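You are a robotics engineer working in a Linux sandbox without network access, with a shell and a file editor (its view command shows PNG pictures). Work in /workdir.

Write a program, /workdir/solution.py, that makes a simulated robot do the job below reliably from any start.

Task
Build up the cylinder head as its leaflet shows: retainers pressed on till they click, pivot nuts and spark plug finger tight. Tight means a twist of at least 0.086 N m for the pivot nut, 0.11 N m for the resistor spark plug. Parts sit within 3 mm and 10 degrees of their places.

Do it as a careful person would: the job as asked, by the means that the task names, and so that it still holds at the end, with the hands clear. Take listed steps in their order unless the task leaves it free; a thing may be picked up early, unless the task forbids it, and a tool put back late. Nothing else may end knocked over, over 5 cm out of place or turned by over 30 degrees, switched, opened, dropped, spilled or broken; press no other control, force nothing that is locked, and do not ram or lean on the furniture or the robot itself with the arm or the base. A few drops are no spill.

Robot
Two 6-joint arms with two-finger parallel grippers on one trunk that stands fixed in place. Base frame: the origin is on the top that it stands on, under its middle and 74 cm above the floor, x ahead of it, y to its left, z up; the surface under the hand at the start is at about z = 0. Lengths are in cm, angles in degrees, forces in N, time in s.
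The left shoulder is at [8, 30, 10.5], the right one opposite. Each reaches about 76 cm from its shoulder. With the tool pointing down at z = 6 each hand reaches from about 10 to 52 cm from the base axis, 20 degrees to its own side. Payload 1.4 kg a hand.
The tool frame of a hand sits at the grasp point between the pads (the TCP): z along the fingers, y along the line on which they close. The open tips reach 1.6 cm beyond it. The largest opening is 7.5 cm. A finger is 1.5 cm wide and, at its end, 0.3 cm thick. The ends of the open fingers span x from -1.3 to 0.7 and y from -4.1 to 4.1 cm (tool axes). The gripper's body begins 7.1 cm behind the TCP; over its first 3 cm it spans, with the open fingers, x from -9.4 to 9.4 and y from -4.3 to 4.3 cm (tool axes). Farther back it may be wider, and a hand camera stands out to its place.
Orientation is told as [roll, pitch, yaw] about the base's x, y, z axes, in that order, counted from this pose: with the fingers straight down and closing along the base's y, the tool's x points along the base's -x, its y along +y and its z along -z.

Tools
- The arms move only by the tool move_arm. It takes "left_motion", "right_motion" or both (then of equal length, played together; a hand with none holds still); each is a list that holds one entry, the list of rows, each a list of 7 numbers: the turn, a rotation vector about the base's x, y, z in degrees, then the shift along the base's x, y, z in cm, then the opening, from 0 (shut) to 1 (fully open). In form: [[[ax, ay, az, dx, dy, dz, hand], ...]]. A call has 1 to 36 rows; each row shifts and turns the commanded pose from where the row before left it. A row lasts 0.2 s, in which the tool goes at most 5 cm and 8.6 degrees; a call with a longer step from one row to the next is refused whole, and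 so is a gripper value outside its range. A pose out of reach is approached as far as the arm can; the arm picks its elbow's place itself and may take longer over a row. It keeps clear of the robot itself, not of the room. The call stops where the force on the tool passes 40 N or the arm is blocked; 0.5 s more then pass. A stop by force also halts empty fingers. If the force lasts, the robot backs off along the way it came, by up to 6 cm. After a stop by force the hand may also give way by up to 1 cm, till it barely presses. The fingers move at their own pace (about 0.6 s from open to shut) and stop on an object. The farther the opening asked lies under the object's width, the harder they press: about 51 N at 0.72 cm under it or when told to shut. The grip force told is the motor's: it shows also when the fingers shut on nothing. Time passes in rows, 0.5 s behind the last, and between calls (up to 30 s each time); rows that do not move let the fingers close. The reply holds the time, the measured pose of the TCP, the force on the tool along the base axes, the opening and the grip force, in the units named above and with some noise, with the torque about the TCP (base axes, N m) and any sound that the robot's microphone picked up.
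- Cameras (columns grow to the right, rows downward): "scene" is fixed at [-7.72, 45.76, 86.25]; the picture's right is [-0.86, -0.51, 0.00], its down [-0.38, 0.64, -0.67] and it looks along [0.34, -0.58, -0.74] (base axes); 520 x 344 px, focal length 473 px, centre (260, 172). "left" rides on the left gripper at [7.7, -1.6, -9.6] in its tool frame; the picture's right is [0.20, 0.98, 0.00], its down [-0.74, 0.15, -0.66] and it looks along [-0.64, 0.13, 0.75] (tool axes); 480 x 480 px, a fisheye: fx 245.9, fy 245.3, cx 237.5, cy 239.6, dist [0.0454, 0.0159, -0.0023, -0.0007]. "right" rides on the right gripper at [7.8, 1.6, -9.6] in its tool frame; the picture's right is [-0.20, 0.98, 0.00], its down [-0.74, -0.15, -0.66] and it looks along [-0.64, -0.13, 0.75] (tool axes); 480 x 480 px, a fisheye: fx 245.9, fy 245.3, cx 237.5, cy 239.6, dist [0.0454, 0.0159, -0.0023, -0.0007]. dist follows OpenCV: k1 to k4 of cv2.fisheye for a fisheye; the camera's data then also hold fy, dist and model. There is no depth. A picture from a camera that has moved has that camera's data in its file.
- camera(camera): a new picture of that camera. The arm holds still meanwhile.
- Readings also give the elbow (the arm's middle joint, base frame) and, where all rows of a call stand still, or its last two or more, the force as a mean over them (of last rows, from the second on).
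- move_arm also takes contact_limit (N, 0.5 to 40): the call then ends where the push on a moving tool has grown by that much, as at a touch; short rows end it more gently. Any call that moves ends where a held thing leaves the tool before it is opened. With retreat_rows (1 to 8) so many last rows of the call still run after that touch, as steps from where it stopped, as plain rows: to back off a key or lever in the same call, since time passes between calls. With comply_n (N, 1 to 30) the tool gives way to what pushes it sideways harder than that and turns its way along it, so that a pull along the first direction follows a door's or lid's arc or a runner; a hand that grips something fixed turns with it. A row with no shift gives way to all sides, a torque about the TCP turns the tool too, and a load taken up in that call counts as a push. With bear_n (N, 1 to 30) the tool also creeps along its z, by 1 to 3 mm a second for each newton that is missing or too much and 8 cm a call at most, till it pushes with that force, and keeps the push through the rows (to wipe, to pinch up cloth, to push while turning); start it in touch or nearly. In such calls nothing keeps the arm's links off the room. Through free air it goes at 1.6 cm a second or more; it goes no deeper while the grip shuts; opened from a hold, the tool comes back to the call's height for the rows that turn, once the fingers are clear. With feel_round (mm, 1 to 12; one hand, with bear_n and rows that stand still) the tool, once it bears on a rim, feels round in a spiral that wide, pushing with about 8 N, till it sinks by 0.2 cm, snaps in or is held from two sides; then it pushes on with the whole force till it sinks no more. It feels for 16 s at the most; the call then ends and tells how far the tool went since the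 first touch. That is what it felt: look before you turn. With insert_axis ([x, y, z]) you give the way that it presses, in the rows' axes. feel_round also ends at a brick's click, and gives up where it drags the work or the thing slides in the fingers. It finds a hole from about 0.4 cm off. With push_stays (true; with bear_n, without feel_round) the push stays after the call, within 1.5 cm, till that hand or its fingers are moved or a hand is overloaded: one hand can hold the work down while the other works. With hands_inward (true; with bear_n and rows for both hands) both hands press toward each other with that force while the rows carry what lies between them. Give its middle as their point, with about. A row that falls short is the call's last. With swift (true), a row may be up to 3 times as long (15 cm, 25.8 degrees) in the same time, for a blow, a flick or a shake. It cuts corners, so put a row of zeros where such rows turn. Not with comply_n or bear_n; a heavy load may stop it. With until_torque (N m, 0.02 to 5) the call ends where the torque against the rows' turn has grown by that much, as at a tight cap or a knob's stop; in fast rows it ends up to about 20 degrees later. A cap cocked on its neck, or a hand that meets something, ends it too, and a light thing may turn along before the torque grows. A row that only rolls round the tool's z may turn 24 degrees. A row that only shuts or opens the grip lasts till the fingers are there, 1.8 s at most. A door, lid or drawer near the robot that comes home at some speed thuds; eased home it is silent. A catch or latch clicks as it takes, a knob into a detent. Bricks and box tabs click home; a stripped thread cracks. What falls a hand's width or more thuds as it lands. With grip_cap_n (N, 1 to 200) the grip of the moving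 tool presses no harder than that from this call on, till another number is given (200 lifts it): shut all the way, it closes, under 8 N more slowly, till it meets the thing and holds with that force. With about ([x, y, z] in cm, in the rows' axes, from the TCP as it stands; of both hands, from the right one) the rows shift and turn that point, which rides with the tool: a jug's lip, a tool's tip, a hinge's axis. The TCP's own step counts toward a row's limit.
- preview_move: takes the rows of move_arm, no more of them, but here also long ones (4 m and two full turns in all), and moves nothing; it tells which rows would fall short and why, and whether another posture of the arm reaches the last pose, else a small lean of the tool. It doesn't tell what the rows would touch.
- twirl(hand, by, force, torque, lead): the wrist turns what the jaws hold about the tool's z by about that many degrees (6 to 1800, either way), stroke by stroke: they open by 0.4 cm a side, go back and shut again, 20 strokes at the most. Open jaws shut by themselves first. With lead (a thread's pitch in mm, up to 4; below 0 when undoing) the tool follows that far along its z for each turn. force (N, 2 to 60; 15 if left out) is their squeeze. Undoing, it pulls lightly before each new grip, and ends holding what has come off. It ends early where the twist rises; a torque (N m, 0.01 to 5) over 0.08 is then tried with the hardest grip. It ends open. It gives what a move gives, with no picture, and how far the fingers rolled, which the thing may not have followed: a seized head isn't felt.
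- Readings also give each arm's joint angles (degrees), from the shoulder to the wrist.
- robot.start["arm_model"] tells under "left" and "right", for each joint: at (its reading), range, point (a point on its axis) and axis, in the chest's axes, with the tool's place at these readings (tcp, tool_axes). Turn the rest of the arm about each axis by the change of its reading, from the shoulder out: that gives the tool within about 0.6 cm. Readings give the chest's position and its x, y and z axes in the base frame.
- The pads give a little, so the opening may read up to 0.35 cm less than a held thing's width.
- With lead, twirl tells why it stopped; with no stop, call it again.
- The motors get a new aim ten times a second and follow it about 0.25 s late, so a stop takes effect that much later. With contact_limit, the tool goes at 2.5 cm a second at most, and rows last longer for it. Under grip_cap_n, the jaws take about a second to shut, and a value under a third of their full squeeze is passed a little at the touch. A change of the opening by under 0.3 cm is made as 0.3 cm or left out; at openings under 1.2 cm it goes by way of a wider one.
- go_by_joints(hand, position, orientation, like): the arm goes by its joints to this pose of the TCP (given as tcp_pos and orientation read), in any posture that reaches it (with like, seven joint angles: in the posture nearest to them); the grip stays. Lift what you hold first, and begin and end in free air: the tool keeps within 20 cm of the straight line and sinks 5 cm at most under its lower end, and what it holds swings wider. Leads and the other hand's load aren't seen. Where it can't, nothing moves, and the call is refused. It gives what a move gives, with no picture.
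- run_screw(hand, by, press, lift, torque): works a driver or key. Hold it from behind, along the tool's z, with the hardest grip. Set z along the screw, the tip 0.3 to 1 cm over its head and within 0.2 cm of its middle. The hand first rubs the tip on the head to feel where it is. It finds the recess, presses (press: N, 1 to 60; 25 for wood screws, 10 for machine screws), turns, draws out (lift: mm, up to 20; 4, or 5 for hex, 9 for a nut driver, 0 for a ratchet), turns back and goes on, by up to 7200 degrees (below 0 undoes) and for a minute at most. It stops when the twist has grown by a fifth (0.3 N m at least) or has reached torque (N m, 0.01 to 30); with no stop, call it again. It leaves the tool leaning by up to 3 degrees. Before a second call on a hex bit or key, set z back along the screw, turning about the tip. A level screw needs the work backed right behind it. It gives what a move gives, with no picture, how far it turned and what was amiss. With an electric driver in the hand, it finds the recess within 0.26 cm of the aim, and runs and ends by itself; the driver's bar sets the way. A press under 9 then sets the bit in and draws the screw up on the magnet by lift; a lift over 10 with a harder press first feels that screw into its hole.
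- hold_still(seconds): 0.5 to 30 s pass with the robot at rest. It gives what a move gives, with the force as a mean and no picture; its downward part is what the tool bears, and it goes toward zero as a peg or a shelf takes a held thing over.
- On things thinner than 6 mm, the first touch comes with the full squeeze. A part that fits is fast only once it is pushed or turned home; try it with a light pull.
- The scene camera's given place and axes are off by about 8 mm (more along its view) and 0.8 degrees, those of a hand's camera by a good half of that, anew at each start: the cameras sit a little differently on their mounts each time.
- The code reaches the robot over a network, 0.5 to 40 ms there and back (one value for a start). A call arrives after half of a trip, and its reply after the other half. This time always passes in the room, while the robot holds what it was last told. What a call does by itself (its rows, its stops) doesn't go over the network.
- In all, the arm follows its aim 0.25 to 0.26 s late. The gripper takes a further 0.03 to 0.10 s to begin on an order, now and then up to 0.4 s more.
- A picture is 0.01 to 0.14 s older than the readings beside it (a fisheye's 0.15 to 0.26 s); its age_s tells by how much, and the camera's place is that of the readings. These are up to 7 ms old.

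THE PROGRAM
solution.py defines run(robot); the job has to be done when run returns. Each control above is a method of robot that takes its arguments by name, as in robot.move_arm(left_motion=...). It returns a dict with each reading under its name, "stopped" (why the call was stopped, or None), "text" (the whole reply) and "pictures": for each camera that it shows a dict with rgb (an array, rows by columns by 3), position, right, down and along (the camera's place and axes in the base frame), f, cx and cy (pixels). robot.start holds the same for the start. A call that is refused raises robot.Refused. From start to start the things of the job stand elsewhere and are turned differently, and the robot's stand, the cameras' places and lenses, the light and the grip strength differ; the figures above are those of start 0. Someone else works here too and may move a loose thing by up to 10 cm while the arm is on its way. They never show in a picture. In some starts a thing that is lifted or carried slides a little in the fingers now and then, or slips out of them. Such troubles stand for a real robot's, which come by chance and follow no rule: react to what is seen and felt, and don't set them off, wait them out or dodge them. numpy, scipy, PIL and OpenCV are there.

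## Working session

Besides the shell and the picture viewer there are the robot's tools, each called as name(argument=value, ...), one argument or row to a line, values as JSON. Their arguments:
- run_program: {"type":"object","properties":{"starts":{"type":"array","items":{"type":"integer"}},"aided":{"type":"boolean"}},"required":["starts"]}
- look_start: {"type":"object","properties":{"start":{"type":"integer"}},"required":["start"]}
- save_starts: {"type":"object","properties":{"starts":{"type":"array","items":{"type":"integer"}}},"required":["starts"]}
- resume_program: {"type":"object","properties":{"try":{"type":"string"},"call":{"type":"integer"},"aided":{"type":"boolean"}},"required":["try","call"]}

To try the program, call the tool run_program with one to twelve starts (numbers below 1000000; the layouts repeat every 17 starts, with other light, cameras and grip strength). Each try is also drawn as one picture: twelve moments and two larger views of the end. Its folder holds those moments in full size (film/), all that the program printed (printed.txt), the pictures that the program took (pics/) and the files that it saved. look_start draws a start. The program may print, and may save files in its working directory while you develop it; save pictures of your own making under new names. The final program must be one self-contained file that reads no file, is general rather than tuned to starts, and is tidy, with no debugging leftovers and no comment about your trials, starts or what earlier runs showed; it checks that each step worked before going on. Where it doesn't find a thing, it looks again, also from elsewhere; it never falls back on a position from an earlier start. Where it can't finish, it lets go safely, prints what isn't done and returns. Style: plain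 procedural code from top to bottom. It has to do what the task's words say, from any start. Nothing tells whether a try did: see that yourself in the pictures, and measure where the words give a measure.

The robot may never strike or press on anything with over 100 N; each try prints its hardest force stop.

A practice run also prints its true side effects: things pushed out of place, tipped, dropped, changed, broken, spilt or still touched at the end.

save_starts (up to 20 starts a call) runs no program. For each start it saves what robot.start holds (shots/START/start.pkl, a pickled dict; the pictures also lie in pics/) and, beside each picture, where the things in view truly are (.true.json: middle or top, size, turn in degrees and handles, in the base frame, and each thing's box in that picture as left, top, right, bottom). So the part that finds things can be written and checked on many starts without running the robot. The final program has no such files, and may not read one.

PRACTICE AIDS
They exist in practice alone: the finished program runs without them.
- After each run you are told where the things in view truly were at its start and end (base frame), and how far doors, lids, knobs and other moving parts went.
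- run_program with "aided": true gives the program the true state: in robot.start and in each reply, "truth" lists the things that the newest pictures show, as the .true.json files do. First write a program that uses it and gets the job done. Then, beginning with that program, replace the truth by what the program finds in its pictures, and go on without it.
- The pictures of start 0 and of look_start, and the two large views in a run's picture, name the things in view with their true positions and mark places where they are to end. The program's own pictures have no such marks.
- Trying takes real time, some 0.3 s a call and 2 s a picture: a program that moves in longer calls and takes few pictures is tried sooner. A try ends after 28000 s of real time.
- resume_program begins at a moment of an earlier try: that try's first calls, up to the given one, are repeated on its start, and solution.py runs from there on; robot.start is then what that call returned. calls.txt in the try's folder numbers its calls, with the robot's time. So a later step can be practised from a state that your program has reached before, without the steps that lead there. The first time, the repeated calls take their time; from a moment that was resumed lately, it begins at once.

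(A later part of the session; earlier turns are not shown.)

```bash
cd /workdir && cat dv.py
```

```text
"""development harness: traces core.run"""
import sys,pickle,time,copy,os,json,traceback
sys.path.insert(0,'/workdir')
import numpy as np, core
from core import *
np.set_printoptions(precision=2,suppress=True,linewidth=200)
NAMES={'push rod guide':'guide','valve spring':'spring','push rod':'rod','rocker arm':'rocker','spring retainer':'retainer','pivot nut':'nut','resistor spark plug':'plug','cylinder head leaflet':'leaflet'}
LOG=dict(views=[],calls=0,truth=None,stack=[],replies=[],infit=0)
def say(*a): print(f"[{LOG['calls']}]"+' '*len(LOG['stack']),*a)
class Spy:
    def __init__(s,robot,start=None): s.robot=robot; s.start=start or robot.start; s.Refused=robot.Refused; LOG['truth']=robot.start.get('truth')
    def __getattr__(s,n):
        def f(**k):
            try: r=getattr(s.robot,n)(**k)
            except s.Refused as e: say('REFUSED',n,e); raise
            LOG['calls']+=1
            if r.get('truth'): LOG['truth']=r['truth']
            LOG['replies'].append((LOG['calls'],n,'/'.join(LOG['stack']),{a:b for a,b in r.items() if a not in('pictures','truth','arm_model')},{h:ARM[h].get('command') for h in ARM}))
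            if n!='camera':
                odd=[l for l in r['text'].split('\n') if l and not l.startswith(('left_','right_','chest','time_s','left joints','right joints','stops so'))]
                if odd: say('!',n,'/'.join(LOG['stack']),odd)
            return r
        return f
_view_of=core.view_of
def view_of2(hand,picture):
    v=_view_of(hand,picture)
    if 'view_from' not in LOG['stack']:
        v.update(tag='/'.join(LOG['stack'][-2:]),call=LOG['calls'],truth=LOG['truth'],state=JOB['state'].copy(),mount=ARM[hand].get('mount'),fits=[],
             things=[{k:x for k,x in t.items() if k!='shape'} for t in THINGS],heads={h:ARM[h].get('head') for h in ARM},held={h:next((i for i,t in enumerate(THINGS) if t is ARM[h]['held']),None) for h in ARM},
             reply={a:b for a,b in JOB['reply'].items() if a.startswith(HANDS)}); LOG['views'].append(v)
        for old in LOG['views'][:-40]:
            if 'rgb' in old and old['call']>LOG.get('keep',1e9): old.pop('rgb'); old.pop('image')
    return v
core.view_of=view_of2
def kind_of(form): return next((k for k,s in SHAPES.items() if s is form),'coil' if len(form['firsts'])>60 else 'hand')
def wrap_fit(name):
    f=getattr(core,name)
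    def g(view,form,*a,**k):
        LOG['infit']+=1
        try: r=f(view,form,*a,**k)
        finally: LOG['infit']-=1
        if not LOG['infit'] and 'fits' in view:
            if 'see_in_hand' not in LOG['stack']: view['fits'].append((kind_of(form),r[0],r[1])); LOG['score_'+('head' if form is SHAPES['head'] else 'part')]=r[1]
        return r
    setattr(core,name,g)
wrap_fit('fit'); wrap_fit('search')
def short(x):
    if isinstance(x,dict): return x.get('kind') or x.get('hand') or '{}'
    if isinstance(x,np.ndarray): return str(x[:3,3]) if x.shape==(4,4) else str(x) if x.size<7 else f'<{x.shape}>'
    if isinstance(x,(float,np.floating)): return f'{x:.2f}'
    if isinstance(x,(tuple,list)): return '('+','.join(map(short,x))+')' if len(x)<6 else f'<{len(x)}>'
    return str(x)
def trace(name,after=None,enter=False):
    if not hasattr(core,name): return
    f=getattr(core,name)
    def g(*a,**k):
        if enter: say(name,*map(short,a),'...')
        LOG['stack'].append(name); t=time.process_time()
        try: r=f(*a,**k)
        finally: LOG['stack'].pop()
        t=time.process_time()-t
        x=after(r,*a) if after else ''
        if x is not None: say(name,*([] if enter else map(short,a)),'->',short(r),x,f'({t:.0f}s)' if t>2 else '')
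        return r
    setattr(core,name,g)
quiet=lambda *a:None
def status(h):
    r=JOB['reply']; return f"F {r[h+'_force']} w {r[h+'_grip_width']}"
def tr(kind,near=None):
    T=[t for t in LOG['truth'] or [] if NAMES.get(t['name'])==kind]
    if near is not None and T: T=[min(T,key=lambda t:norm(np.array(t['centre'])-near))]
    return ' '.join(f"T{t['centre']} y{t['yaw']} t{t['tilt']} z{t['foot_top_z']}" for t in T)
def trt(thing): return tr(thing['kind'],middle_of(thing))
def listing(*a): return '\n'+'\n'.join(f"      {t['kind']} {middle_of(t)} {t.get('merit',0):.2f} {trt(t)}" for t in loose_things())
def descr_move(r,thing,place):
    if r[1] is None: return ''
    g=grasps_of(thing['kind']); g=g[r[2]%len(g)]; z=(thing['pose']@g['reaching'])[:3,2]
    return f"at {middle_of(thing)} lean {np.degrees(np.arccos(-z[2])):.0f} tilt {g.get('tilt')} w {g['width']}"
def loc(r,h,*a):
    t=ARM[h]['held']; return f"tilt {r[:2,2]*57.3} s {LOG.get('score_head',0):.2f} {LOG.get('score_part',0):.2f} ih {to_step(at(z=-1)@t['in_hand']@inv(at(z=-1)@t['taken']))[[0,1,2,4]]} {status(h)} {trt(t)}"
for n in ('view_from','align','settle','wiggle','reach_for','next_view','let_go','park','calibrate_arm','look_out','scan'): trace(n,quiet)
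def in_hand(r,view,others=()):
    a=ARM[view['hand']]; pose=inv(a['mount'])@a['held']['in_hand']; LOG['score_part']=r
    for v,link,_ in [(view,np.eye(4),0),*others]: v['fits'].append((a['held']['kind'],link@pose,r))
trace('see_in_hand',in_hand)
trace('travel',lambda r,*a:None if r else 'NO WAY')
trace('see_head',lambda r,*a:None if r else f"score {LOG['score_head']:.2f}")
trace('see_on_table',lambda r,v,t,*a:f"{max(f[2] for f in v['fits'][-12:] if f[0]!='stand'):.2f} {middle_of(t)}"+('' if r else ' '+trt(t)))
trace('find_head',lambda r:f"{JOB['state'][36:]} {[t['pose'][:2,3] for t in things_of('leaflet')]} {tr('leaflet')}")
trace('find_stand',lambda r,*a:f"{[t['pose'][:2,3] for t in things_of('rod')]} {tr('rod')}")
trace('see_seated',lambda r,h,t,*a:trt(t)); trace('rise',lambda *a:None)
trace('survey',listing); trace('choose_move',descr_move); trace('locate',loc)
trace('pick',lambda r,h,t,*a:status(h)+' '+trt(t)); trace('feel_table',lambda r,h,*a:f"{carry(tool_now(h),hand_shape(round(width_now(h),1))['corners'])[:,2].min():.2f}")
for n in ('set_down','empty_hand','make_room','watch','press','choose_turn','tighten','insert','pass_gates','check_part','seated','clear_off','take_off'): trace(n)
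def ckpt(name):
    J={k:v for k,v in JOB.items() if k not in('robot','reply')}
    pickle.dump((J,ARM,THINGS,LOG['calls'],{k:v for k,v in JOB['robot'].start.items()}),open(f'ck{name}.pkl','wb'))
STEPS=[(kind,place) for kind,part in PARTS.items() for place in part['places']]
_fit_part=core.fit_part
def fit_part2(kind,place,*a):
    n=STEPS.index((kind,place)); ckpt(n); LOG.setdefault('keep',LOG['calls']); print(f"=== step {n} {kind} {place} call {LOG['calls']} t {JOB['reply']['time_s']} cpu {time.process_time():.0f}")
    if n>=LOG.get('stop',99): raise StopIteration
    return _fit_part(kind,place,*a)
core.fit_part=fit_part2
def save():
    pickle.dump(dict(pics=[{k:x for k,x in v.items() if k not in('image','rgb')} for v in LOG['views']],arm={h:{k:x for k,x in ARM[h].items() if k!='held'} for h in ARM},state=JOB.get('state'),replies=LOG['replies']),open('data.pkl','wb'))
def guarded(f):
    out=sys.stdout; sys.stdout=open('log.txt','w',buffering=1)
    try: f()
    except StopIteration: pass
    except Exception: print(traceback.format_exc())
    finally: save(); print('END calls',LOG['calls'],'pics',len(LOG['views']),'t',JOB['reply']['time_s'],'cpu',round(time.process_time())); sys.stdout=out; print(*[l for l in open('log.txt') if l.startswith(('Not done','END','FAILED'))],sep='')
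def run(robot): guarded(lambda:core.run(Spy(robot)))
def restore(robot,run,n):
    J,A,T,c,start=pickle.load(open(f'/workdir/runs/{run}/ck{n}.pkl','rb')); JOB.update(J,robot=Spy(robot,start),reply=robot.start); ARM.update(A); THINGS[:]=T; LOG['calls']=c
    for t in THINGS: t['shape']=SHAPES[t['kind']]
def resume(robot,run,n,stop=99):
    restore(robot,run,n); LOG['stop']=stop
    def go():
        for s in STEPS[n:]:
            if not core.fit_part(*s): print('FAILED',s); break
        for h in HANDS: core.empty_hand(h); core.park(h)
    guarded(go)
def true_part(t):
    k=NAMES[t['name']]; x,y,z=t['centre']; yaw=t['yaw']
    if k=='guide': return at(x,y)@rz(yaw+90)@at(-1)
    if k=='rocker': return at(x,y)@rz(yaw+90)@at(.2)
    if k=='nut': return at(x,y,.75)@rz(yaw-90)@ry(90)@at(z=-1.15)
    if k=='plug': return at(x,y,.97)@rz(yaw-90)@ry(90)@at(z=-3.65)
    if k=='rod': return at(x,y,.4)
    if k=='leaflet': return at(x,y)@rz(yaw+90)
    return at(x,y)
class Fake:
    def __init__(s,start): s.start=start
def offline(start):
    """set up the state from a saved start, with a perfect calibration"""
    d=pickle.load(open(f'/workdir/shots/{start}/start.pkl','rb'))
    T=json.load(open(f'/workdir/shots/{start}/pics/000_scene.true.json'))['things']
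    JOB.update(reply=d,robot=Fake(d),state=np.zeros(39),floor=3,lost=[],random=np.random.default_rng(0)); THINGS.clear(); add_thing('mast',pose=at())
    for h in HANDS: learn_arm(h,d); ARM[h]['mount']=MOUNT[h]; add_thing('shoulder',pose=at(*ARM[h]['base']))
    rods=np.mean([t['centre'] for t in T if t['name']=='push rod'],axis=0)
    JOB['state'][36:38]=rods[:2]-[4.1,-17.9]
    add_thing('head',on_head=at()); add_thing('stand',pose=at(*rods[:2]))
    for t in T:
        k=NAMES[t['name']]; add_thing(k,pose=true_part(t),tried=[],**({} if k=='leaflet' else dict(hole=0) if k=='rod' else dict(merit=2)))
def load(run):
    D=pickle.load(open(f'/workdir/runs/{run}/data.pkl','rb')); ARM.update(D['arm']); JOB['state']=D['state']
    for h in ARM: ARM[h]['held']=None
    files=sorted((f for f in os.listdir(f'/workdir/runs/{run}/pics') if f.endswith('png') and not f.startswith('000')),key=lambda f:int(f.split('_')[0]))
    for p,f in zip([p for p in D['pics'] if p['call']][::-1],files[::-1]): p['file']=f
    return D
def enter(run,v):
    """the state in which a view was taken"""
    v['rgb']=cv2.imread(f"/workdir/runs/{run}/pics/{v['file']}")[:,:,::-1].copy(); v['image']=v['rgb'].astype(np.float32)
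    JOB.update(state=v['state'].copy(),reply=v['reply']); THINGS[:]=[dict(t,shape=SHAPES[t['kind']]) for t in v['things']]
    for h in ARM: ARM[h]['head']=v['heads'].get(h); ARM[h]['held']=None if v['held'].get(h) is None else THINGS[v['held'][h]]
    return v
```

run_program(
  starts=[27,28,29,30,31,32,33,34,35,36,37,38],
  aided=true,
)

```text
start 27: the program ran to its end; ended at 3041 s after 1417 calls; force stops 0; side effects: none; picture: runs/030_start27/film.png
truly, at the start (base frame, cm): push rod guide middle [36.4, 24.3, 0.8], turned -159.0 degrees; valve spring middle [44.8, 30.0, 1.5], turned 101.0 degrees; push rod middle [41.1, -9.7, 6.1], turned -90.0 degrees; rocker arm middle [47.6, 12.8, 0.9], turned -177.0 degrees; valve spring middle [23.7, 5.9, 1.5], turned 129.0 degrees; push rod middle [41.1, -14.1, 6.1], turned -90.0 degrees; rocker arm middle [17.1, -22.0, 0.9], turned -8.0 degrees; spring retainer middle [23.9, 36.3, 0.5], turned -45.0 degrees; pivot nut middle [22.6, 14.1, 0.8], turned -83.0 degrees; spring retainer middle [33.0, 15.6, 0.5], turned -106.0 degrees; pivot nut middle [26.5, -23.5, 0.8], turned -4.0 degrees; resistor spark plug middle [26.0, -0.9, 0.9], turned -139.0 degrees; cylinder head leaflet middle [65.7, 9.8, 13.3], turned -94.0 degrees
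truly, at the end (base frame, cm): push rod guide middle [38.1, 6.0, 9.3], turned -90.0 degrees; valve spring middle [34.5, 3.9, 10.0], turned 103.0 degrees; push rod middle [39.0, 8.1, 6.7], turned -60.0 degrees; rocker arm middle [36.8, 3.9, 13.0], turned -90.0 degrees; valve spring middle [34.5, 8.1, 10.0], turned 130.0 degrees; push rod middle [39.0, 3.8, 6.7], turned -91.0 degrees; rocker arm middle [36.8, 8.1, 13.0], turned -90.0 degrees; spring retainer middle [34.5, 3.9, 11.6], turned -39.0 degrees; pivot nut middle [37.0, 8.1, 14.0], turned 14.0 degrees; spring retainer middle [34.5, 8.1, 11.6], turned -24.0 degrees; pivot nut middle [37.0, 3.9, 14.0], turned 146.0 degrees; resistor spark plug middle [29.8, 6.0, 11.5], turned -172.0 degrees
Not done: spark plug
END calls 1417 pics 419 t 3040.9 cpu 182

start 28: the program ran to its end; ended at 596 s after 331 calls; force stops 0; side effects: ch rod1 is still touched; picture: runs/030_start28/film.png
truly, at the start (base frame, cm): push rod guide middle [17.4, -5.2, 0.8], turned 149.0 degrees; valve spring middle [19.8, 15.7, 1.5], turned -3.0 degrees; push rod middle [36.1, -14.7, 6.1], turned -90.0 degrees; rocker arm middle [53.0, -17.0, 0.9], turned 6.0 degrees; valve spring middle [16.3, 3.6, 1.5], turned 146.0 degrees; push rod middle [36.1, -19.1, 6.1], turned -90.0 degrees; rocker arm middle [21.5, 10.1, 0.9], turned -77.0 degrees; spring retainer middle [5.1, 12.9, 0.5], turned 121.0 degrees; pivot nut middle [32.3, -15.7, 0.8], turned -168.0 degrees; spring retainer middle [38.3, 16.9, 0.5], turned 128.0 degrees; pivot nut middle [28.2, -8.6, 0.8], turned 21.0 degrees; resistor spark plug middle [40.5, 7.9, 0.9], turned 37.0 degrees; cylinder head leaflet middle [56.9, 14.0, 13.3], turned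 -88.0 degrees
truly, at the end (base frame, cm): push rod guide middle [33.0, 0.9, 9.3], turned -91.0 degrees; valve spring middle [29.5, 3.1, 10.0], turned 89.0 degrees; push rod middle [34.1, -1.1, 6.7], turned -91.0 degrees; rocker arm middle [53.0, -17.0, 0.9], turned 6.0 degrees; valve spring middle [29.5, -1.1, 10.0], turned 73.0 degrees; push rod middle [21.1, -48.3, 17.7], turned -156.0 degrees; rocker arm middle [21.5, 10.1, 0.9], turned -77.0 degrees; spring retainer middle [29.5, 3.1, 11.6], turned 142.0 degrees; pivot nut middle [32.3, -15.7, 0.8], turned -168.0 degrees; spring retainer middle [29.5, -1.1, 11.6], turned 143.0 degrees; pivot nut middle [28.2, -8.6, 0.8], turned 21.0 degrees; resistor spark plug middle [40.5, 7.9, 0.9], turned 37.0 degrees
Not done: push rod, rocker arm, rocker arm, pivot nut, pivot nut, spark plug
END calls 331 pics 103 t 595.7 cpu 56

start 29: the program ran to its end; ended at 827 s after 455 calls; force stops 0; side effects: none; picture: runs/030_start29/film.png
truly, at the start (base frame, cm): push rod guide middle [19.3, 2.0, 0.8], turned -176.0 degrees; valve spring middle [46.6, 7.3, 1.5], turned 154.0 degrees; push rod middle [41.1, -29.7, 6.1], turned -90.0 degrees; rocker arm middle [33.1, -25.9, 0.9], turned -126.0 degrees; valve spring middle [19.0, -9.4, 1.5], turned 117.0 degrees; push rod middle [41.1, -34.2, 6.1], turned -90.0 degrees; rocker arm middle [33.6, -0.9, 0.9], turned -82.0 degrees; spring retainer middle [23.3, -9.5, 0.5], turned 94.0 degrees; pivot nut middle [29.1, -49.6, 0.8], turned 100.0 degrees; spring retainer middle [34.4, 8.4, 0.5], turned -4.0 degrees; pivot nut middle [28.6, -42.4, 0.8], turned 114.0 degrees; resistor spark plug middle [20.2, -39.4, 0.9], turned 68.0 degrees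; cylinder head leaflet middle [59.6, -25.5, 13.3], turned -81.0 degrees
truly, at the end (base frame, cm): push rod guide middle [38.0, -14.0, 9.3], turned -90.0 degrees; valve spring middle [34.5, -11.9, 10.0], turned 108.0 degrees; push rod middle [41.1, -29.7, 6.1], turned -90.0 degrees; rocker arm middle [33.1, -25.9, 0.9], turned -126.0 degrees; valve spring middle [34.5, -16.1, 10.0], turned 56.0 degrees; push rod middle [41.1, -34.2, 6.1], turned -90.0 degrees; rocker arm middle [33.6, -0.9, 0.9], turned -82.0 degrees; spring retainer middle [34.5, -11.9, 11.7], turned 100.0 degrees; pivot nut middle [29.1, -49.6, 0.8], turned 100.0 degrees; spring retainer middle [34.5, -16.1, 11.6], turned -50.0 degrees; pivot nut middle [28.6, -42.4, 0.8], turned 114.0 degrees; resistor spark plug middle [20.2, -39.4, 0.9], turned 68.0 degrees
Not done: spring retainer, push rod, push rod, rocker arm, rocker arm, pivot nut, pivot nut, spark plug
END calls 455 pics 140 t 826.8 cpu 57

start 30: the program ran to its end; ended at 1558 s after 708 calls; force stops 1, the hardest at 41 N; side effects: ch rod0 is still touched; picture: runs/030_start30/film.png
truly, at the start (base frame, cm): push rod guide middle [41.5, 24.4, 0.8], turned -68.0 degrees; valve spring middle [37.4, 4.0, 1.5], turned 132.0 degrees; push rod middle [31.1, -9.7, 6.1], turned -90.0 degrees; rocker arm middle [14.6, -19.8, 0.9], turned 25.0 degrees; valve spring middle [24.7, 21.4, 1.5], turned 19.0 degrees; push rod middle [31.1, -14.1, 6.1], turned -90.0 degrees; rocker arm middle [22.2, -22.4, 0.9], turned 26.0 degrees; spring retainer middle [30.4, 22.3, 0.5], turned -118.0 degrees; pivot nut middle [11.6, 16.4, 0.8], turned 71.0 degrees; pivot nut middle [35.8, -12.6, 0.8], turned -161.0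 degrees; resistor spark plug middle [16.9, -15.6, 0.9], turned 175.0 degrees; cylinder head leaflet middle [51.1, -3.1, 13.3], turned -91.0 degrees
truly, at the end (base frame, cm): push rod guide middle [28.0, 6.1, 9.3], turned -89.0 degrees; valve spring middle [24.5, 8.1, 10.0], turned -149.0 degrees; push rod middle [22.5, 48.8, 16.1], turned 8.0 degrees; rocker arm middle [14.6, -19.8, 0.9], turned 25.0 degrees; valve spring middle [24.5, 3.9, 10.0], turned 4.0 degrees; push rod middle [31.1, -14.1, 6.1], turned -90.0 degrees; rocker arm middle [22.2, -22.4, 0.9], turned 26.0 degrees; spring retainer middle [24.5, 3.9, 11.6], turned -113.0 degrees; pivot nut middle [11.6, 16.4, 0.8], turned 71.0 degrees; spring retainer middle [24.5, 8.1, 11.6], turned 57.0 degrees; pivot nut middle [35.8, -12.6, 0.8], turned -161.0 degrees; resistor spark plug middle [16.9, -15.6, 0.9], turned 175.0 degrees
Not done: push rod, push rod, rocker arm, rocker arm, pivot nut, pivot nut, spark plug
END calls 708 pics 212 t 1557.6 cpu 174

start 31: the program ran to its end; ended at 817 s after 471 calls; force stops 0; side effects: ch rod0 is still touched; picture: runs/030_start31/film.png
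truly, at the start (base frame, cm): push rod guide middle [46.0, 21.4, 0.8], turned 88.0 degrees; valve spring middle [26.8, 8.3, 1.5], turned 77.0 degrees; push rod middle [41.1, -19.7, 6.1], turned -90.0 degrees; rocker arm middle [36.9, 11.0, 0.9], turned -173.0 degrees; valve spring middle [43.7, 7.7, 1.5], turned -20.0 degrees; push rod middle [41.1, -24.1, 6.1], turned -90.0 degrees; rocker arm middle [22.0, -14.0, 0.9], turned 47.0 degrees; spring retainer middle [26.9, 16.0, 0.5], turned 60.0 degrees; pivot nut middle [25.5, -41.6, 0.8], turned 57.0 degrees; spring retainer middle [47.3, -9.9, 0.5], turned 56.0 degrees; pivot nut middle [19.4, -26.5, 0.8], turned -5.0 degrees; resistor spark plug middle [31.6, -24.7, 0.9], turned -103.0 degrees; cylinder head leaflet middle [61.1, 7.6, 13.3], turned -87.0 degrees
truly, at the end (base frame, cm): push rod guide middle [38.1, -4.0, 9.3], turned -91.0 degrees; valve spring middle [34.5, -6.1, 10.0], turned 15.0 degrees; push rod middle [21.9, -48.1, 17.9], turned -152.0 degrees; rocker arm middle [36.9, 11.0, 0.9], turned -173.0 degrees; valve spring middle [34.5, -1.9, 10.0], turned 12.0 degrees; rocker arm middle [22.0, -14.0, 0.9], turned 47.0 degrees; spring retainer middle [34.5, -1.9, 11.6], turned 14.0 degrees; pivot nut middle [25.5, -41.6, 0.8], turned 57.0 degrees; spring retainer middle [34.5, -6.1, 11.6], turned 23.0 degrees; pivot nut middle [19.4, -26.5, 0.8], turned -5.0 degrees; resistor spark plug middle [31.6, -24.7, 0.9], turned -103.0 degrees
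Not done: push rod, rocker arm, rocker arm, pivot nut, pivot nut, spark plug
END calls 471 pics 154 t 816.7 cpu 62

start 32: the program ran to its end; ended at 1761 s after 850 calls; force stops 0; side effects: none; picture: runs/030_start32/film.png
truly, at the start (base frame, cm): push rod guide middle [47.4, 2.8, 0.8], turned -114.0 degrees; valve spring middle [26.0, 37.6, 1.5], turned 114.0 degrees; push rod middle [41.1, 0.3, 6.1], turned -90.0 degrees; rocker arm middle [38.3, -19.7, 0.9], turned -63.0 degrees; valve spring middle [29.6, 27.0, 1.5], turned 107.0 degrees; push rod middle [41.1, -4.1, 6.1], turned -90.0 degrees; rocker arm middle [35.1, 1.0, 0.9], turned 63.0 degrees; spring retainer middle [39.6, 33.3, 0.5], turned 95.0 degrees; pivot nut middle [14.6, -8.4, 0.8], turned -49.0 degrees; spring retainer middle [41.7, 26.0, 0.5], turned -94.0 degrees; pivot nut middle [18.7, 13.3, 0.8], turned -123.0 degrees; resistor spark plug middle [24.5, 10.8, 0.9], turned -155.0 degrees; cylinder head leaflet middle [65.6, 8.8, 13.3], turned -80.0 degrees
truly, at the end (base frame, cm): push rod guide middle [38.0, 16.0, 9.3], turned -90.0 degrees; valve spring middle [34.5, 18.1, 10.0], turned 112.0 degrees; rocker arm middle [36.9, 13.9, 13.0], turned -93.0 degrees; valve spring middle [34.5, 13.9, 10.0], turned 105.0 degrees; rocker arm middle [36.8, 18.1, 13.0], turned -90.0 degrees; spring retainer middle [34.5, 13.9, 11.6], turned 78.0 degrees; pivot nut middle [37.0, 13.9, 14.0], turned -152.0 degrees; spring retainer middle [34.5, 18.1, 11.6], turned 38.0 degrees; pivot nut middle [37.0, 18.1, 14.0], turned -178.0 degrees; resistor spark plug middle [29.8, 16.0, 11.0], turned -42.0 degrees
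END calls 850 pics 230 t 1761.2 cpu 79

start 33: the program ran to its end; ended at 2245 s after 1059 calls; force stops 1, the hardest at 40 N; side effects: none; picture: runs/030_start33/film.png
truly, at the start (base frame, cm): push rod guide middle [44.1, 26.2, 0.8], turned -78.0 degrees; valve spring middle [37.4, 10.0, 1.5], turned 28.0 degrees; push rod middle [41.1, -14.7, 6.1], turned -90.0 degrees; rocker arm middle [32.7, -19.8, 0.9], turned -93.0 degrees; valve spring middle [23.8, 16.6, 1.5], turned 40.0 degrees; push rod middle [41.1, -19.1, 6.1], turned -90.0 degrees; rocker arm middle [30.9, -40.3, 0.9], turned -129.0 degrees; spring retainer middle [49.8, 2.4, 0.5], turned 77.0 degrees; pivot nut middle [20.5, -25.6, 0.8], turned 84.0 degrees; spring retainer middle [45.3, 12.4, 0.5], turned 100.0 degrees; pivot nut middle [46.1, -6.8, 0.8], turned 151.0 degrees; resistor spark plug middle [32.5, -24.6, 0.9], turned -161.0 degrees; cylinder head leaflet middle [66.0, -4.2, 13.3], turned -98.0 degrees
truly, at the end (base frame, cm): push rod guide middle [38.1, 1.0, 9.3], turned -91.0 degrees; valve spring middle [34.6, 3.1, 10.0], turned 147.0 degrees; rocker arm middle [36.9, 3.1, 13.0], turned -90.0 degrees; valve spring middle [34.6, -1.1, 10.0], turned -39.0 degrees; rocker arm middle [36.9, -1.0, 12.9], turned -88.0 degrees; pivot nut middle [37.0, -1.1, 13.9], turned 153.0 degrees; pivot nut middle [37.0, 3.1, 14.0], turned 176.0 degrees; resistor spark plug middle [29.8, 1.0, 11.0], turned 116.0 degrees
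END calls 1059 pics 282 t 2244.8 cpu 141

start 34: the program ran to its end; ended at 2140 s after 1025 calls; force stops 0; side effects: none; picture: runs/030_start34/film.png
truly, at the start (base frame, cm): push rod guide middle [18.5, -20.9, 0.8], turned 128.0 degrees; valve spring middle [11.9, 1.8, 1.5], turned 93.0 degrees; push rod middle [36.1, -19.7, 6.1], turned -90.0 degrees; rocker arm middle [34.9, 7.4, 0.9], turned -61.0 degrees; valve spring middle [18.5, -4.7, 1.5], turned -126.0 degrees; push rod middle [36.1, -24.1, 6.1], turned -90.0 degrees; rocker arm middle [25.6, -28.9, 0.9], turned -12.0 degrees; spring retainer middle [43.2, -18.2, 0.5], turned 29.0 degrees; pivot nut middle [8.5, -3.3, 0.8], turned 129.0 degrees; spring retainer middle [37.0, 14.4, 0.5], turned -1.0 degrees; pivot nut middle [45.9, -27.5, 0.8], turned 19.0 degrees; resistor spark plug middle [42.7, -9.3, 0.9], turned -6.0 degrees; cylinder head leaflet middle [61.7, -1.3, 13.3], turned -89.0 degrees
truly, at the end (base frame, cm): push rod guide middle [33.1, -4.0, 9.3], turned -90.0 degrees; valve spring middle [29.5, -6.1, 10.0], turned 17.0 degrees; rocker arm middle [31.9, -1.9, 13.0], turned -92.0 degrees; valve spring middle [29.5, -1.9, 10.0], turned -163.0 degrees; rocker arm middle [31.9, -6.1, 13.0], turned -89.0 degrees; spring retainer middle [29.5, -6.1, 11.6], turned -31.0 degrees; pivot nut middle [32.0, -6.1, 14.0], turned 19.0 degrees; spring retainer middle [29.5, -1.9, 11.6], turned 7.0 degrees; pivot nut middle [32.0, -1.9, 14.0], turned 96.0 degrees; resistor spark plug middle [24.8, -4.0, 11.0], turned -30.0 degrees
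END calls 1025 pics 280 t 2140.2 cpu 108

start 35: the program ran to its end; ended at 1702 s after 823 calls; force stops 0; side effects: none; picture: runs/030_start35/film.png
truly, at the start (base frame, cm): push rod guide middle [26.9, 3.1, 0.8], turned 12.0 degrees; valve spring middle [38.3, 35.2, 1.5], turned 62.0 degrees; push rod middle [41.1, 0.3, 6.1], turned -90.0 degrees; rocker arm middle [27.1, -20.9, 0.9], turned -8.0 degrees; valve spring middle [21.6, 8.5, 1.5], turned 169.0 degrees; push rod middle [41.1, -4.1, 6.1], turned -90.0 degrees; rocker arm middle [49.3, -2.1, 0.9], turned 144.0 degrees; spring retainer middle [39.2, 30.5, 0.5], turned -66.0 degrees; pivot nut middle [46.9, -9.3, 0.8], turned 4.0 degrees; spring retainer middle [47.7, 10.2, 0.5], turned -22.0 degrees; pivot nut middle [36.6, -21.7, 0.8], turned -42.0 degrees; resistor spark plug middle [48.8, 18.3, 0.9], turned -171.0 degrees; cylinder head leaflet middle [65.0, 20.7, 13.3], turned -90.0 degrees
truly, at the end (base frame, cm): push rod guide middle [38.0, 16.0, 9.3], turned -90.0 degrees; valve spring middle [34.5, 18.1, 10.0], turned 45.0 degrees; rocker arm middle [36.9, 13.9, 13.0], turned -89.0 degrees; valve spring middle [34.5, 13.9, 10.0], turned -132.0 degrees; push rod middle [39.0, 18.0, 6.7], turned -59.0 degrees; rocker arm middle [36.9, 18.1, 13.0], turned -92.0 degrees; spring retainer middle [34.5, 13.9, 11.6], turned -74.0 degrees; pivot nut middle [37.0, 13.9, 14.0], turned 138.0 degrees; spring retainer middle [34.5, 18.1, 11.6], turned -54.0 degrees; pivot nut middle [37.0, 18.1, 14.0], turned 150.0 degrees; resistor spark plug middle [29.8, 16.0, 11.0], turned 118.0 degrees
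END calls 823 pics 221 t 1701.6 cpu 73

start 36: the program ran to its end; ended at 496 s after 276 calls; force stops 0; side effects: ch rod0 is still touched; picture: runs/030_start36/film.png
truly, at the start (base frame, cm): push rod guide middle [19.4, 1.0, 0.8], turned -97.0 degrees; valve spring middle [41.3, 31.9, 1.5], turned -130.0 degrees; push rod middle [41.1, -9.7, 6.1], turned -90.0 degrees; rocker arm middle [54.4, -15.9, 0.9], turned -11.0 degrees; valve spring middle [47.4, 3.1, 1.5], turned -11.0 degrees; push rod middle [41.1, -14.1, 6.1], turned -90.0 degrees; rocker arm middle [22.3, 16.6, 0.9], turned -42.0 degrees; spring retainer middle [34.7, 20.8, 0.5], turned -170.0 degrees; pivot nut middle [36.6, -4.4, 0.8], turned 9.0 degrees; spring retainer middle [41.1, 18.3, 0.5], turned 123.0 degrees; pivot nut middle [49.6, -4.2, 0.8], turned 124.0 degrees; resistor spark plug middle [24.2, -3.5, 0.9], turned 33.0 degrees; cylinder head leaflet middle [65.4, 13.9, 13.3], turned -82.0 degrees
truly, at the end (base frame, cm): push rod guide middle [38.0, 6.0, 9.3], turned -90.0 degrees; valve spring middle [34.5, 3.9, 10.0], turned -132.0 degrees; push rod middle [21.4, 48.4, 18.1], turned 10.0 degrees; rocker arm middle [54.4, -15.9, 0.9], turned -11.0 degrees; valve spring middle [34.6, 8.1, 10.0], turned 64.0 degrees; push rod middle [41.1, -14.1, 6.1], turned -90.0 degrees; rocker arm middle [22.3, 16.6, 0.9], turned -42.0 degrees; spring retainer middle [34.5, 3.9, 11.6], turned -173.0 degrees; pivot nut middle [36.6, -4.4, 0.8], turned 9.0 degrees; spring retainer middle [34.5, 8.1, 11.6], turned 138.0 degrees; pivot nut middle [49.6, -4.2, 0.8], turned 124.0 degrees; resistor spark plug middle [24.2, -3.5, 0.9], turned 33.0 degrees
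Not done: push rod, push rod, rocker arm, rocker arm, pivot nut, pivot nut, spark plug
END calls 276 pics 95 t 496.4 cpu 51

start 37: the program ran to its end; ended at 75 s after 42 calls; force stops 0; side effects: none; picture: runs/030_start37/film.png
truly, at the start (base frame, cm): push rod guide middle [4.9, -10.8, 0.8], turned -6.0 degrees; valve spring middle [10.8, -1.4, 1.5], turned 171.0 degrees; push rod middle [31.1, -24.7, 6.1], turned -90.0 degrees; rocker arm middle [12.4, -17.7, 0.9], turned -19.0 degrees; valve spring middle [37.0, -9.1, 1.5], turned 74.0 degrees; push rod middle [31.1, -29.1, 6.1], turned -90.0 degrees; rocker arm middle [18.5, 12.5, 0.9], turned -148.0 degrees; spring retainer middle [15.0, -1.7, 0.5], turned -69.0 degrees; pivot nut middle [16.0, -27.2, 0.8], turned 143.0 degrees; spring retainer middle [37.9, -4.3, 0.5], turned -82.0 degrees; pivot nut middle [26.0, -36.3, 0.8], turned -28.0 degrees; resistor spark plug middle [36.1, -25.3, 0.9], turned -7.0 degrees; cylinder head leaflet middle [54.2, -12.2, 13.3], turned -97.0 degrees
truly, at the end (base frame, cm): push rod guide middle [4.9, -10.8, 0.8], turned -6.0 degrees; valve spring middle [10.8, -1.4, 1.5], turned 171.0 degrees; push rod middle [31.1, -24.7, 6.1], turned -90.0 degrees; rocker arm middle [12.4, -17.7, 0.9], turned -19.0 degrees; valve spring middle [37.0, -9.1, 1.5], turned 74.0 degrees; push rod middle [31.1, -29.1, 6.1], turned -90.0 degrees; rocker arm middle [18.5, 12.5, 0.9], turned -148.0 degrees; spring retainer middle [15.0, -1.7, 0.5], turned -69.0 degrees; pivot nut middle [16.0, -27.2, 0.8], turned 143.0 degrees; spring retainer middle [37.9, -4.3, 0.5], turned -82.0 degrees; pivot nut middle [26.0, -36.3, 0.8], turned -28.0 degrees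; resistor spark plug middle [36.1, -25.3, 0.9], turned -7.0 degrees
Not done: push rod guide, valve spring, valve spring, spring retainer, spring retainer, push rod, push rod, rocker arm, rocker arm, pivot nut, pivot nut, spark plug
END calls 42 pics 19 t 75.4 cpu 7

start 38: the program ran to its end; ended at 2239 s after 789 calls; force stops 0; side effects: none; picture: runs/030_start38/film.png
truly, at the start (base frame, cm): push rod guide middle [48.0, 3.0, 0.8], turned 86.0 degrees; valve spring middle [38.9, 6.6, 1.5], turned 72.0 degrees; push rod middle [41.1, -19.7, 6.1], turned -90.0 degrees; rocker arm middle [26.3, 9.9, 0.9], turned -66.0 degrees; valve spring middle [32.6, 25.9, 1.5], turned 100.0 degrees; push rod middle [41.1, -24.1, 6.1], turned -90.0 degrees; rocker arm middle [46.5, -9.3, 0.9], turned 110.0 degrees; spring retainer middle [40.4, 14.7, 0.5], turned 40.0 degrees; pivot nut middle [46.6, -30.5, 0.8], turned 166.0 degrees; spring retainer middle [20.2, -16.2, 0.5], turned -61.0 degrees; pivot nut middle [36.6, -33.5, 0.8], turned -53.0 degrees; resistor spark plug middle [20.4, -1.6, 0.9], turned -104.0 degrees; cylinder head leaflet middle [64.4, -3.2, 13.3], turned -98.0 degrees
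truly, at the end (base frame, cm): push rod guide middle [38.1, -4.0, 9.3], turned -90.0 degrees; valve spring middle [38.8, 10.3, 1.1], turned 2.0 degrees; push rod middle [41.1, -19.7, 6.1], turned -90.0 degrees; valve spring middle [34.5, -6.1, 10.0], turned 52.0 degrees; push rod middle [41.1, -24.1, 6.1], turned -90.0 degrees; rocker arm middle [46.5, -9.3, 0.9], turned 110.0 degrees; spring retainer middle [40.4, 14.7, 0.5], turned 40.0 degrees; pivot nut middle [46.6, -30.5, 0.8], turned 166.0 degrees; spring retainer middle [20.2, -16.2, 0.5], turned -61.0 degrees; pivot nut middle [36.6, -33.5, 0.8], turned -53.0 degrees
Not done: valve spring, spring retainer, spring retainer, push rod, push rod, rocker arm, rocker arm, pivot nut, pivot nut, spark plug
END calls 789 pics 294 t 2239.4 cpu 284
```

```bash
cd /workdir && cat src/a_base.py src/d_move.py
```

```text
"""Builds up the cylinder head as its leaflet shows.

Lengths are in cm and angles in degrees. A pose is a 4 x 4 matrix.
"""
from functools import lru_cache
from itertools import product

import cv2
import numpy as np
from numpy.linalg import inv, norm
from scipy.spatial import ConvexHull, cKDTree

HANDS = ("left", "right")
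JOB = {}
ARM = {}
THINGS = []


# ---------------------------------------------------------------- poses

def at(x=0.0, y=0.0, z=0.0):
    pose = np.tile(np.eye(4), np.broadcast(x, y, z).shape + (1, 1))
    pose[..., 0, 3], pose[..., 1, 3], pose[..., 2, 3] = x, y, z
    return pose


def about(axis, angle):
    i, j = (axis + 1) % 3, (axis + 2) % 3
    cos, sin = np.cos(np.radians(angle)), np.sin(np.radians(angle))
    pose = np.tile(np.eye(4), np.shape(angle) + (1, 1))
    pose[..., i, i], pose[..., i, j], pose[..., j, i], pose[..., j, j] = cos, -sin, sin, cos
    return pose


def rx(angle):
    return about(0, angle)


def ry(angle):
    return about(1, angle)


def rz(angle):
    return about(2, angle)


def from_step(step):
    """The pose of a shift and a rotation vector."""
    pose = at(*step[:3])
    pose[:3, :3] = cv2.Rodrigues(np.radians(step[3:]))[0]
    return pose


def to_step(pose):
    return np.r_[pose[:3, 3], np.degrees(cv2.Rodrigues(pose[:3, :3].copy())[0][:, 0])]


def from_axes(position, axes):
    u, _, v = np.linalg.svd(np.array(axes, float).T)
    pose = at(*position)
    pose[:3, :3] = u @ v
    return pose


def carry(pose, points):
    return np.asarray(points) @ pose[..., :3, :3].swapaxes(-1, -2) + pose[..., None, :3, 3]


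def unit(vectors):
    return vectors / (norm(vectors, axis=-1, keepdims=True) + 1e-12)


def thinned(points, gap):
    return points[np.unique((points / gap).round(), axis=0, return_index=True)[1]]


def between(start, end, count):
    """Poses along the straight way from start (left out) to end."""
    step = to_step(inv(start) @ end)
    return np.array([start @ from_step(step * k / count) for k in range(1, count + 1)])


def downward(yaw, lean=0.0):
    """Fingers down and leaning away from the camera's side by lean, the whole turned by yaw."""
    return rz(yaw) @ ry(180 - np.asarray(lean))


# ---------------------------------------------------------------- the arms' geometry

def learn_arm(hand, start):
    """Reduces the arm's model to a base, three links in a plane and a wrist."""
    model, used = start["arm_model"][hand], [0, 1, 3, 4, 5, 6]
    chest = np.array(start["chest position"])
    points, axes = np.array(model["point"])[used] + chest, unit(np.array(model["axis"])[used])
    tool = from_axes(model["tcp"] + chest, model["tool_axes"])
    wrist = points[4] + axes[4] * np.linalg.lstsq(np.c_[axes[4], -axes[5]], points[5] - points[4], rcond=None)[0][0]
    outward = unit(np.array([axes[1, 1], -axes[1, 0]]))
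    plane = np.array([[(p[:2] - points[0, :2]) @ outward, p[2]] for p in (*points[1:4], wrist)])
    arm = ARM[hand] = dict(base=points[0, :2], shoulder=plane[0], links=norm(np.diff(plane, axis=0), axis=1),
                           tip=at(*carry(inv(tool), [wrist])[0] * -1), grip=1.0, held=None)
    sign = np.sign([axes[0, 2], 1, 1, 1, axes[4] @ np.r_[outward, 0], axes[5] @ tool[:3, 2]])
    limits = read_joints(hand, tool)[:, None] + sign[:, None] * (np.array(model["range"]) - np.c_[model["at"]])[used]
    arm["limits"] = np.sort(limits, axis=1)


def read_pose(hand, joints):
    """The tool's pose as the robot reckons it from its joints."""
    arm, joints = ARM[hand], np.asarray(joints)
    slopes = np.cumsum(joints[..., 1:4], axis=-1)
    out = arm["shoulder"][0] + np.sin(np.radians(slopes)) @ arm["links"]
    up = arm["shoulder"][1] + np.cos(np.radians(slopes)) @ arm["links"]
    return (at(*arm["base"]) @ rz(joints[..., 0]) @ at(out, 0, up) @ ry(slopes[..., 2])
            @ rx(-joints[..., 4]) @ rz(joints[..., 5]) @ arm["tip"])


def read_joints(hand, pose):
    """The inverse of read_pose; not a number where the pose is too far."""
    arm = ARM[hand]
    wrist = at(*-arm["base"]) @ pose @ inv(arm["tip"])
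    yaw = np.arctan2(wrist[..., 1, 3], wrist[..., 0, 3])
    wrist = rz(-np.degrees(yaw)) @ wrist
    slope = np.arctan2(wrist[..., 0, 2], wrist[..., 2, 2]) % (2 * np.pi)
    level = ry(-np.degrees(slope)) @ wrist
    upper, fore, last = arm["links"]
    out = wrist[..., 0, 3] - last * np.sin(slope) - arm["shoulder"][0]
    up = wrist[..., 2, 3] - last * np.cos(slope) - arm["shoulder"][1]
    cos = (out ** 2 + up ** 2 - upper ** 2 - fore ** 2) / (2 * upper * fore)
    elbow = np.arccos(np.where(abs(cos) < 1, cos, np.nan))
    shoulder = np.arctan2(out, up) - np.arctan2(fore * np.sin(elbow), upper + fore * np.cos(elbow))
    return np.degrees(np.stack([yaw, shoulder, elbow, slope - shoulder - elbow, np.arcsin(wrist[..., 1, 2].clip(-1, 1)),
                                np.arctan2(-level[..., 0, 1], level[..., 0, 0])], axis=-1))


def errors_of(hand, state):
    """An arm's joint offsets, base error and tool error in the calibration's state."""
    own = state[18 * HANDS.index(hand):]
    base = at(*ARM[hand]["base"])
    return own[:6], base @ from_step(own[6:12]) @ inv(base), from_step(own[12:18])


def true_pose(hand, joints, state=None):
    offsets, base, tool = errors_of(hand, JOB["state"] if state is None else state)
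    return base @ read_pose(hand, joints + offsets) @ tool


def joints_for(hand, pose):
    offsets, base, tool = errors_of(hand, JOB["state"])
    return read_joints(hand, inv(base) @ pose @ inv(tool)) - offsets


def leeway(hand, joints):
    """How far the joints are from the nearest of their limits."""
    limits = ARM[hand]["limits"]
    return np.nan_to_num(np.minimum(joints - limits[:, 0], limits[:, 1] - joints).min(axis=-1), nan=-99)


def within_limits(hand, joints):
    return np.clip(joints, ARM[hand]["limits"][:, 0] + 0.2, ARM[hand]["limits"][:, 1] - 0.2)


def other_than(hand):
    return HANDS[hand == "left"]


def joints_now(hand):
    roll, pitch, yaw = JOB["reply"][hand + "_orientation"]
    return read_joints(hand, at(*JOB["reply"][hand + "_tcp_pos"]) @ rz(yaw) @ ry(pitch) @ rx(roll) @ ry(180))


def tool_now(hand):
    return true_pose(hand, joints_now(hand))


def width_now(hand):
    return JOB["reply"][hand + "_grip_width"]


def head_pose(state=None):
    x, y, yaw = (JOB["state"] if state is None else state)[36:]
    return at(x, y) @ rz(yaw)


def calibrate(misfit, weight):
    """Takes one more measurement into the estimate of both arms' errors and the head's place."""
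    before, state = JOB["state"], JOB["state"].copy()
    for _ in range(3):
        now = misfit(state)
        slope = np.array([misfit(state + 1e-3 * e) - now for e in np.eye(len(state))]).T * 1e3
        known = JOB["known"] + slope.T @ weight @ slope
        state = state - np.linalg.solve(known, slope.T @ weight @ now + JOB["known"] @ (state - before))
    JOB.update(state=state, known=known)


# ---------------------------------------------------------------- moving

FRICTION = np.array([0.35, 0.55, 0.6, 0.45, 0.45, 0.38])
STIFFNESS = np.array([1.4, 1.4, 1.4, 0.17, 0.17, 0.17])  # N m a degree
FULL_OPENING = 7.5
CAMERA_BOX = shape([(carry(at(7.8, 0, -9.65) @ ry(-41), block(-1.9, 1.9, -3.5, 3.5, -3.4, 0.3)), UNSEEN, UNSEEN),
                    (block(0, 7, -2.5, 2.5, -13, -9.5), UNSEEN, UNSEEN)])


def take_command(hand):
    """Makes the commanded pose a known one: where the tool is."""
    reply = JOB["reply"]
    ARM[hand]["command"] = read_pose(hand, joints_now(hand))
    try:
        JOB["reply"] = JOB["robot"].go_by_joints(hand=hand, position=reply[hand + "_tcp_pos"],
                                                 orientation=reply[hand + "_orientation"], like=reply[hand + "_joint angles"])
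    except JOB["robot"].Refused:
        pass


def send(hand, commands, grips, **options):
    """Plays commanded poses as rows. False if the call was stopped."""
    arm, rows = ARM[hand], []
    for before, after, grip in zip([arm["command"], *commands], commands, grips):
        rows.append([*to_step(after @ inv(before))[3:], *(after - before)[:3, 3], grip])
    for first in range(0, len(rows), 36):
        part = np.array(rows[first:first + 36], float)
        reply = JOB["reply"] = JOB["robot"].move_arm(**{hand + "_motion": [part.tolist()]}, **options)
        arm.update(command=commands[first + len(part) - 1], grip=part[-1, 6])
        JOB["clicks"] += any(sound in reply["text"].partition("heard:")[2] for sound in ("snap", "click"))
        if "now the measured" in reply["text"]:
            arm["command"] = read_pose(hand, joints_now(hand))
            return False
        if reply["stopped"] or "out of reach" in reply["text"]:
            take_command(hand)
            return False
    return True


def commands_for(hand, path):
    """Commanded poses that lead the joints along a path in spite of their friction."""
    arm, commands = ARM[hand], []
    before = joints_now(hand)
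    lag = ((read_joints(hand, arm["command"]) - before) / FRICTION).clip(-1, 1)
    last = arm["command"]
    for joints in path:
        lag = (lag + (joints - before) / 0.2).clip(-1, 1)
        command, before = read_pose(hand, within_limits(hand, joints + FRICTION * lag)), joints
        step = to_step(inv(last) @ command)
        commands += list(between(last, command, int(max(norm(step[:3]) / 4.8, norm(step[3:]) / 8.4)) + 1))
        last = command
    return commands


def follow(hand, path, grip=None, **options):
    commands = commands_for(hand, path)
    return send(hand, commands + commands[-1:], [ARM[hand]["grip"] if grip is None else grip] * (len(commands) + 1), **options)


def slide(hand, pose, step=1.0, **options):
    """Takes the tool to a pose along a straight line."""
    way = to_step(inv(tool_now(hand)) @ pose)
    path = joints_for(hand, between(tool_now(hand), pose, int(max(norm(way[:3]) / step, norm(way[3:]) / 6)) + 1))
    reached = np.cumprod(leeway(hand, path) > -3) > 0
    return reached.any() and follow(hand, path[reached], **options) and reached.all()


def lower(hand, depth):
    """Takes the commanded pose straight down, so that the tool keeps the line on which it has settled."""
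    command = true_pose(hand, read_joints(hand, ARM[hand]["command"]))
    path = joints_for(hand, at(z=-np.r_[np.linspace(0, depth, int(abs(depth) / 0.35) + 2)[1:], depth]) @ command)
    path = within_limits(hand, path[np.cumprod(leeway(hand, path) > -3) > 0])
    return send(hand, read_pose(hand, path), [ARM[hand]["grip"]] * len(path))


def rise(hand, height):
    """Lifts the tool straight up, and takes the other arm away if that is in its way."""
    goal = at(z=height) @ tool_now(hand)
    for _ in range(3):
        slide(hand, goal)
        if (goal - tool_now(hand))[2, 3] < 0.8:
            return
        park(other_than(hand))


def set_grip(hand, width, rows=1, **options):
    send(hand, [ARM[hand]["command"]] * (rows + 1), [np.clip(width / FULL_OPENING, 0, 1)] * (rows + 1), **options)


def sweep(hand, start, end):
    """The joints along the straight way between two postures, a third of a fast row apart."""
    poses = read_pose(hand, np.linspace(start, end, 9))
    steps = np.array([to_step(step) for step in inv(poses[:-1]) @ poses[1:]])
    count = 8 * max(norm(steps[:, :3], axis=1).max() / 1.2, norm(steps[:, 3:], axis=1).max() / 2.5)
    return np.linspace(start, end, int(count) + 2)[1:]


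def arm_balls(hand, joints):
    """Centres of balls of 4 cm radius that cover an arm's links down to the wrist."""
    arm = ARM[hand]
    slopes = np.radians(np.cumsum(joints[..., 1:4], axis=-1))
    links = np.stack([np.sin(slopes), np.cos(slopes)], axis=-1) * arm["links"][:, None]
    shares = np.array([np.clip(t - np.arange(3), 0, 1) for t in np.r_[np.arange(0, 2.01, 0.125), 2.5, 3]])
    flat = arm["shoulder"] + shares @ links
    return carry(at(*arm["base"]) @ rz(joints[..., 0]), np.insert(flat, 1, 0, axis=-1))


def arm_dots(hand):
    """Points all round an arm, as far from it as the robot keeps its other arm."""
    dots = [ball + ring(5, z, corners=8) for ball in arm_balls(hand, joints_now(hand)) for z in (-3, 3)]
    dots += [carry(tool_now(hand), form["dots"]) for form in (hand_shape(round(width_now(hand), 1)), CAMERA_BOX)]
    dots = thinned(np.concatenate(dots), 2)
    return thinned(np.concatenate([dots + shift for shift in (*ring(3.5, 0, corners=6), (0, 0, -3.5), (0, 0, 0), (0, 0, 3.5))]), 1.5)


def room_for(hand, skip=(), drops=(0,)):
    """Points on all that this hand has to keep clear of, with the other arm lowered by each of the drops."""
    dots = [carry(place_of(thing), thing["shape"]["dots"]) for thing in things_but([ARM[hand]["held"], *skip])]
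    return cKDTree(np.concatenate(dots + [arm_dots(other_than(hand)) - [0, 0, drop] for drop in drops]))


def forms_in_hand(hand, width):
    """The shapes that ride with the tool, with their poses in it."""
    thing = ARM[hand]["held"]
    return [(hand_shape(round(width, 1)), np.eye(4)), (CAMERA_BOX, np.eye(4))] + ([(thing["shape"], thing["in_hand"])] if thing else [])


def gap_at(hand, joints, room, width, loaded=True):
    """The gap between the room and the arm, with its load or without, up to 3 cm."""
    tool, gap = true_pose(hand, joints), min(3, room.query(arm_balls(hand, joints)[7:])[0].min() - 4.5)
    for form, offset in forms_in_hand(hand, width)[:2 + loaded]:
        near = room.data[room.query_ball_point(carry(tool @ offset, [form["middle"]])[0], form["radius"] + 3)]
        near = carry(inv(tool @ offset), near)
        near = near[((near > form["corners"].min(axis=0) - 3) & (near < form["corners"].max(axis=0) + 3)).all(axis=1)]
        gap = np.maximum.reduceat(near @ form["planes"][:, :3].T + form["planes"][:, 3], form["firsts"], axis=1).min(initial=gap)
    return gap


def height_at(hand, joints, width):
    """How high the lowest point of the hand and its load is."""
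    corners = np.concatenate([carry(offset, form["corners"]) for form, offset in forms_in_hand(hand, width)])
    return carry(true_pose(hand, joints), corners)[..., 2].min(axis=-1)


def travel(hand, pose, width=None):
    """Takes the tool to a pose through free air, slowly where it is narrow. False if there is no way."""
    start, end, room = joints_now(hand), joints_for(hand, pose), room_for(hand)
    if leeway(hand, end) < 0.5:
        return False
    opening, ends = max(width_now(hand), width or 0), np.array([start, end])
    end_gaps = np.array([[gap_at(hand, joints, room, opening) for joints in ends], height_at(hand, ends, opening) - JOB["floor"]])

    def free(path):
        away = norm(true_pose(hand, path)[:, None, :3, 3] - true_pose(hand, ends)[:, :3, 3], axis=2)
        gaps, heights = np.minimum(1.5, (end_gaps[:, None] - 0.2 + 0.12 * (away - 6).clip(0)).min(axis=2))
        return ((height_at(hand, path, opening) > heights + JOB["floor"]).all()
                and all(gap_at(hand, path[k], room, opening) > gaps[k] for k in np.argsort(np.arange(len(path)) % 5)))

    routes = [[]] if free(sweep(hand, start, end)) else []
    vias = start + (end - start) * JOB["random"].uniform(-0.1, 1.1, (200, 1))
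    vias += JOB["random"].normal([0, -12, -8, -8, 0, 0], [14, 14, 14, 14, 8, 10], vias.shape)
    lifted = [joints_for(hand, at(z=height) @ tool @ ry(-lean)) for tool in (tool_now(hand), pose)
              for height, lean in ((3, 0), (6, 0), (10, 0), (7, 10), (12, 15))]
    onward, back = [], []
    for via in sorted((via for via in (*lifted, *vias) if leeway(hand, via) > 2), key=lambda via: norm(via - start) + norm(end - via)):
        if routes or not free(via[None]):
            continue
        reached, leads = free(sweep(hand, start, via)), free(sweep(hand, via, end))
        if reached and leads:
            routes = [[via]]
        elif reached:
            routes = [[via, other] for other in back[:4] if free(sweep(hand, via, other))]
            onward.append(via)
        elif leads:
            routes = [[other, via] for other in onward[:4] if free(sweep(hand, other, via))]
            back.append(via)
    if not routes:
        return False
    postures, path = [start, *routes[0], end], []
    for first, last in zip(postures, postures[1:]):
        path += [joints for k, joints in enumerate(sweep(hand, first, last)[:-1]) if k % 3 == 2 or gap_at(hand, joints, room, opening) < 2.5]
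        path += [last]
    return follow(hand, path, None if width is None else width / FULL_OPENING)


def park(hand):
    """Takes an arm out of the way, to its own side."""
    for bearing in (50, 70, 25):
        pose = at(*ARM[hand]["base"]) @ rz(bearing if hand == "left" else -bearing) @ at(24, 0, 24) @ downward(0, 25)
        if norm((pose - tool_now(hand))[:3, 3]) < 5 or travel(hand, pose):
            return


def settle(hand, pose, point=(0, 0, 0), tolerance=0.08, tries=5):
    """Brings a point that rides with the tool to where it is at this pose. The joints stick, so each try backs off first."""
    aim = goal = joints_for(hand, pose)
    rising = np.nan_to_num(joints_for(hand, at(z=0.5) @ pose) - goal)
    back = np.array([1.0, *np.clip(3 * rising[1:4], -3, 3), 1.6, 1.6])
    for attempt in range(tries):
        miss = (carry(pose, [point]) - carry(tool_now(hand), [point]))[0]
        if norm(miss * [1, 1, 0.4]) < tolerance or leeway(hand, goal) < -1:
            break
        if not follow(hand, [aim + back * share for share in (0.5, 1, 1, 0.75, 0.5, 0.25, 0)]):
            break
        aim = goal + (aim - goal + (goal - joints_now(hand)) * (0.8 if attempt == 0 else 0.5)).clip(-2, 2)
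```

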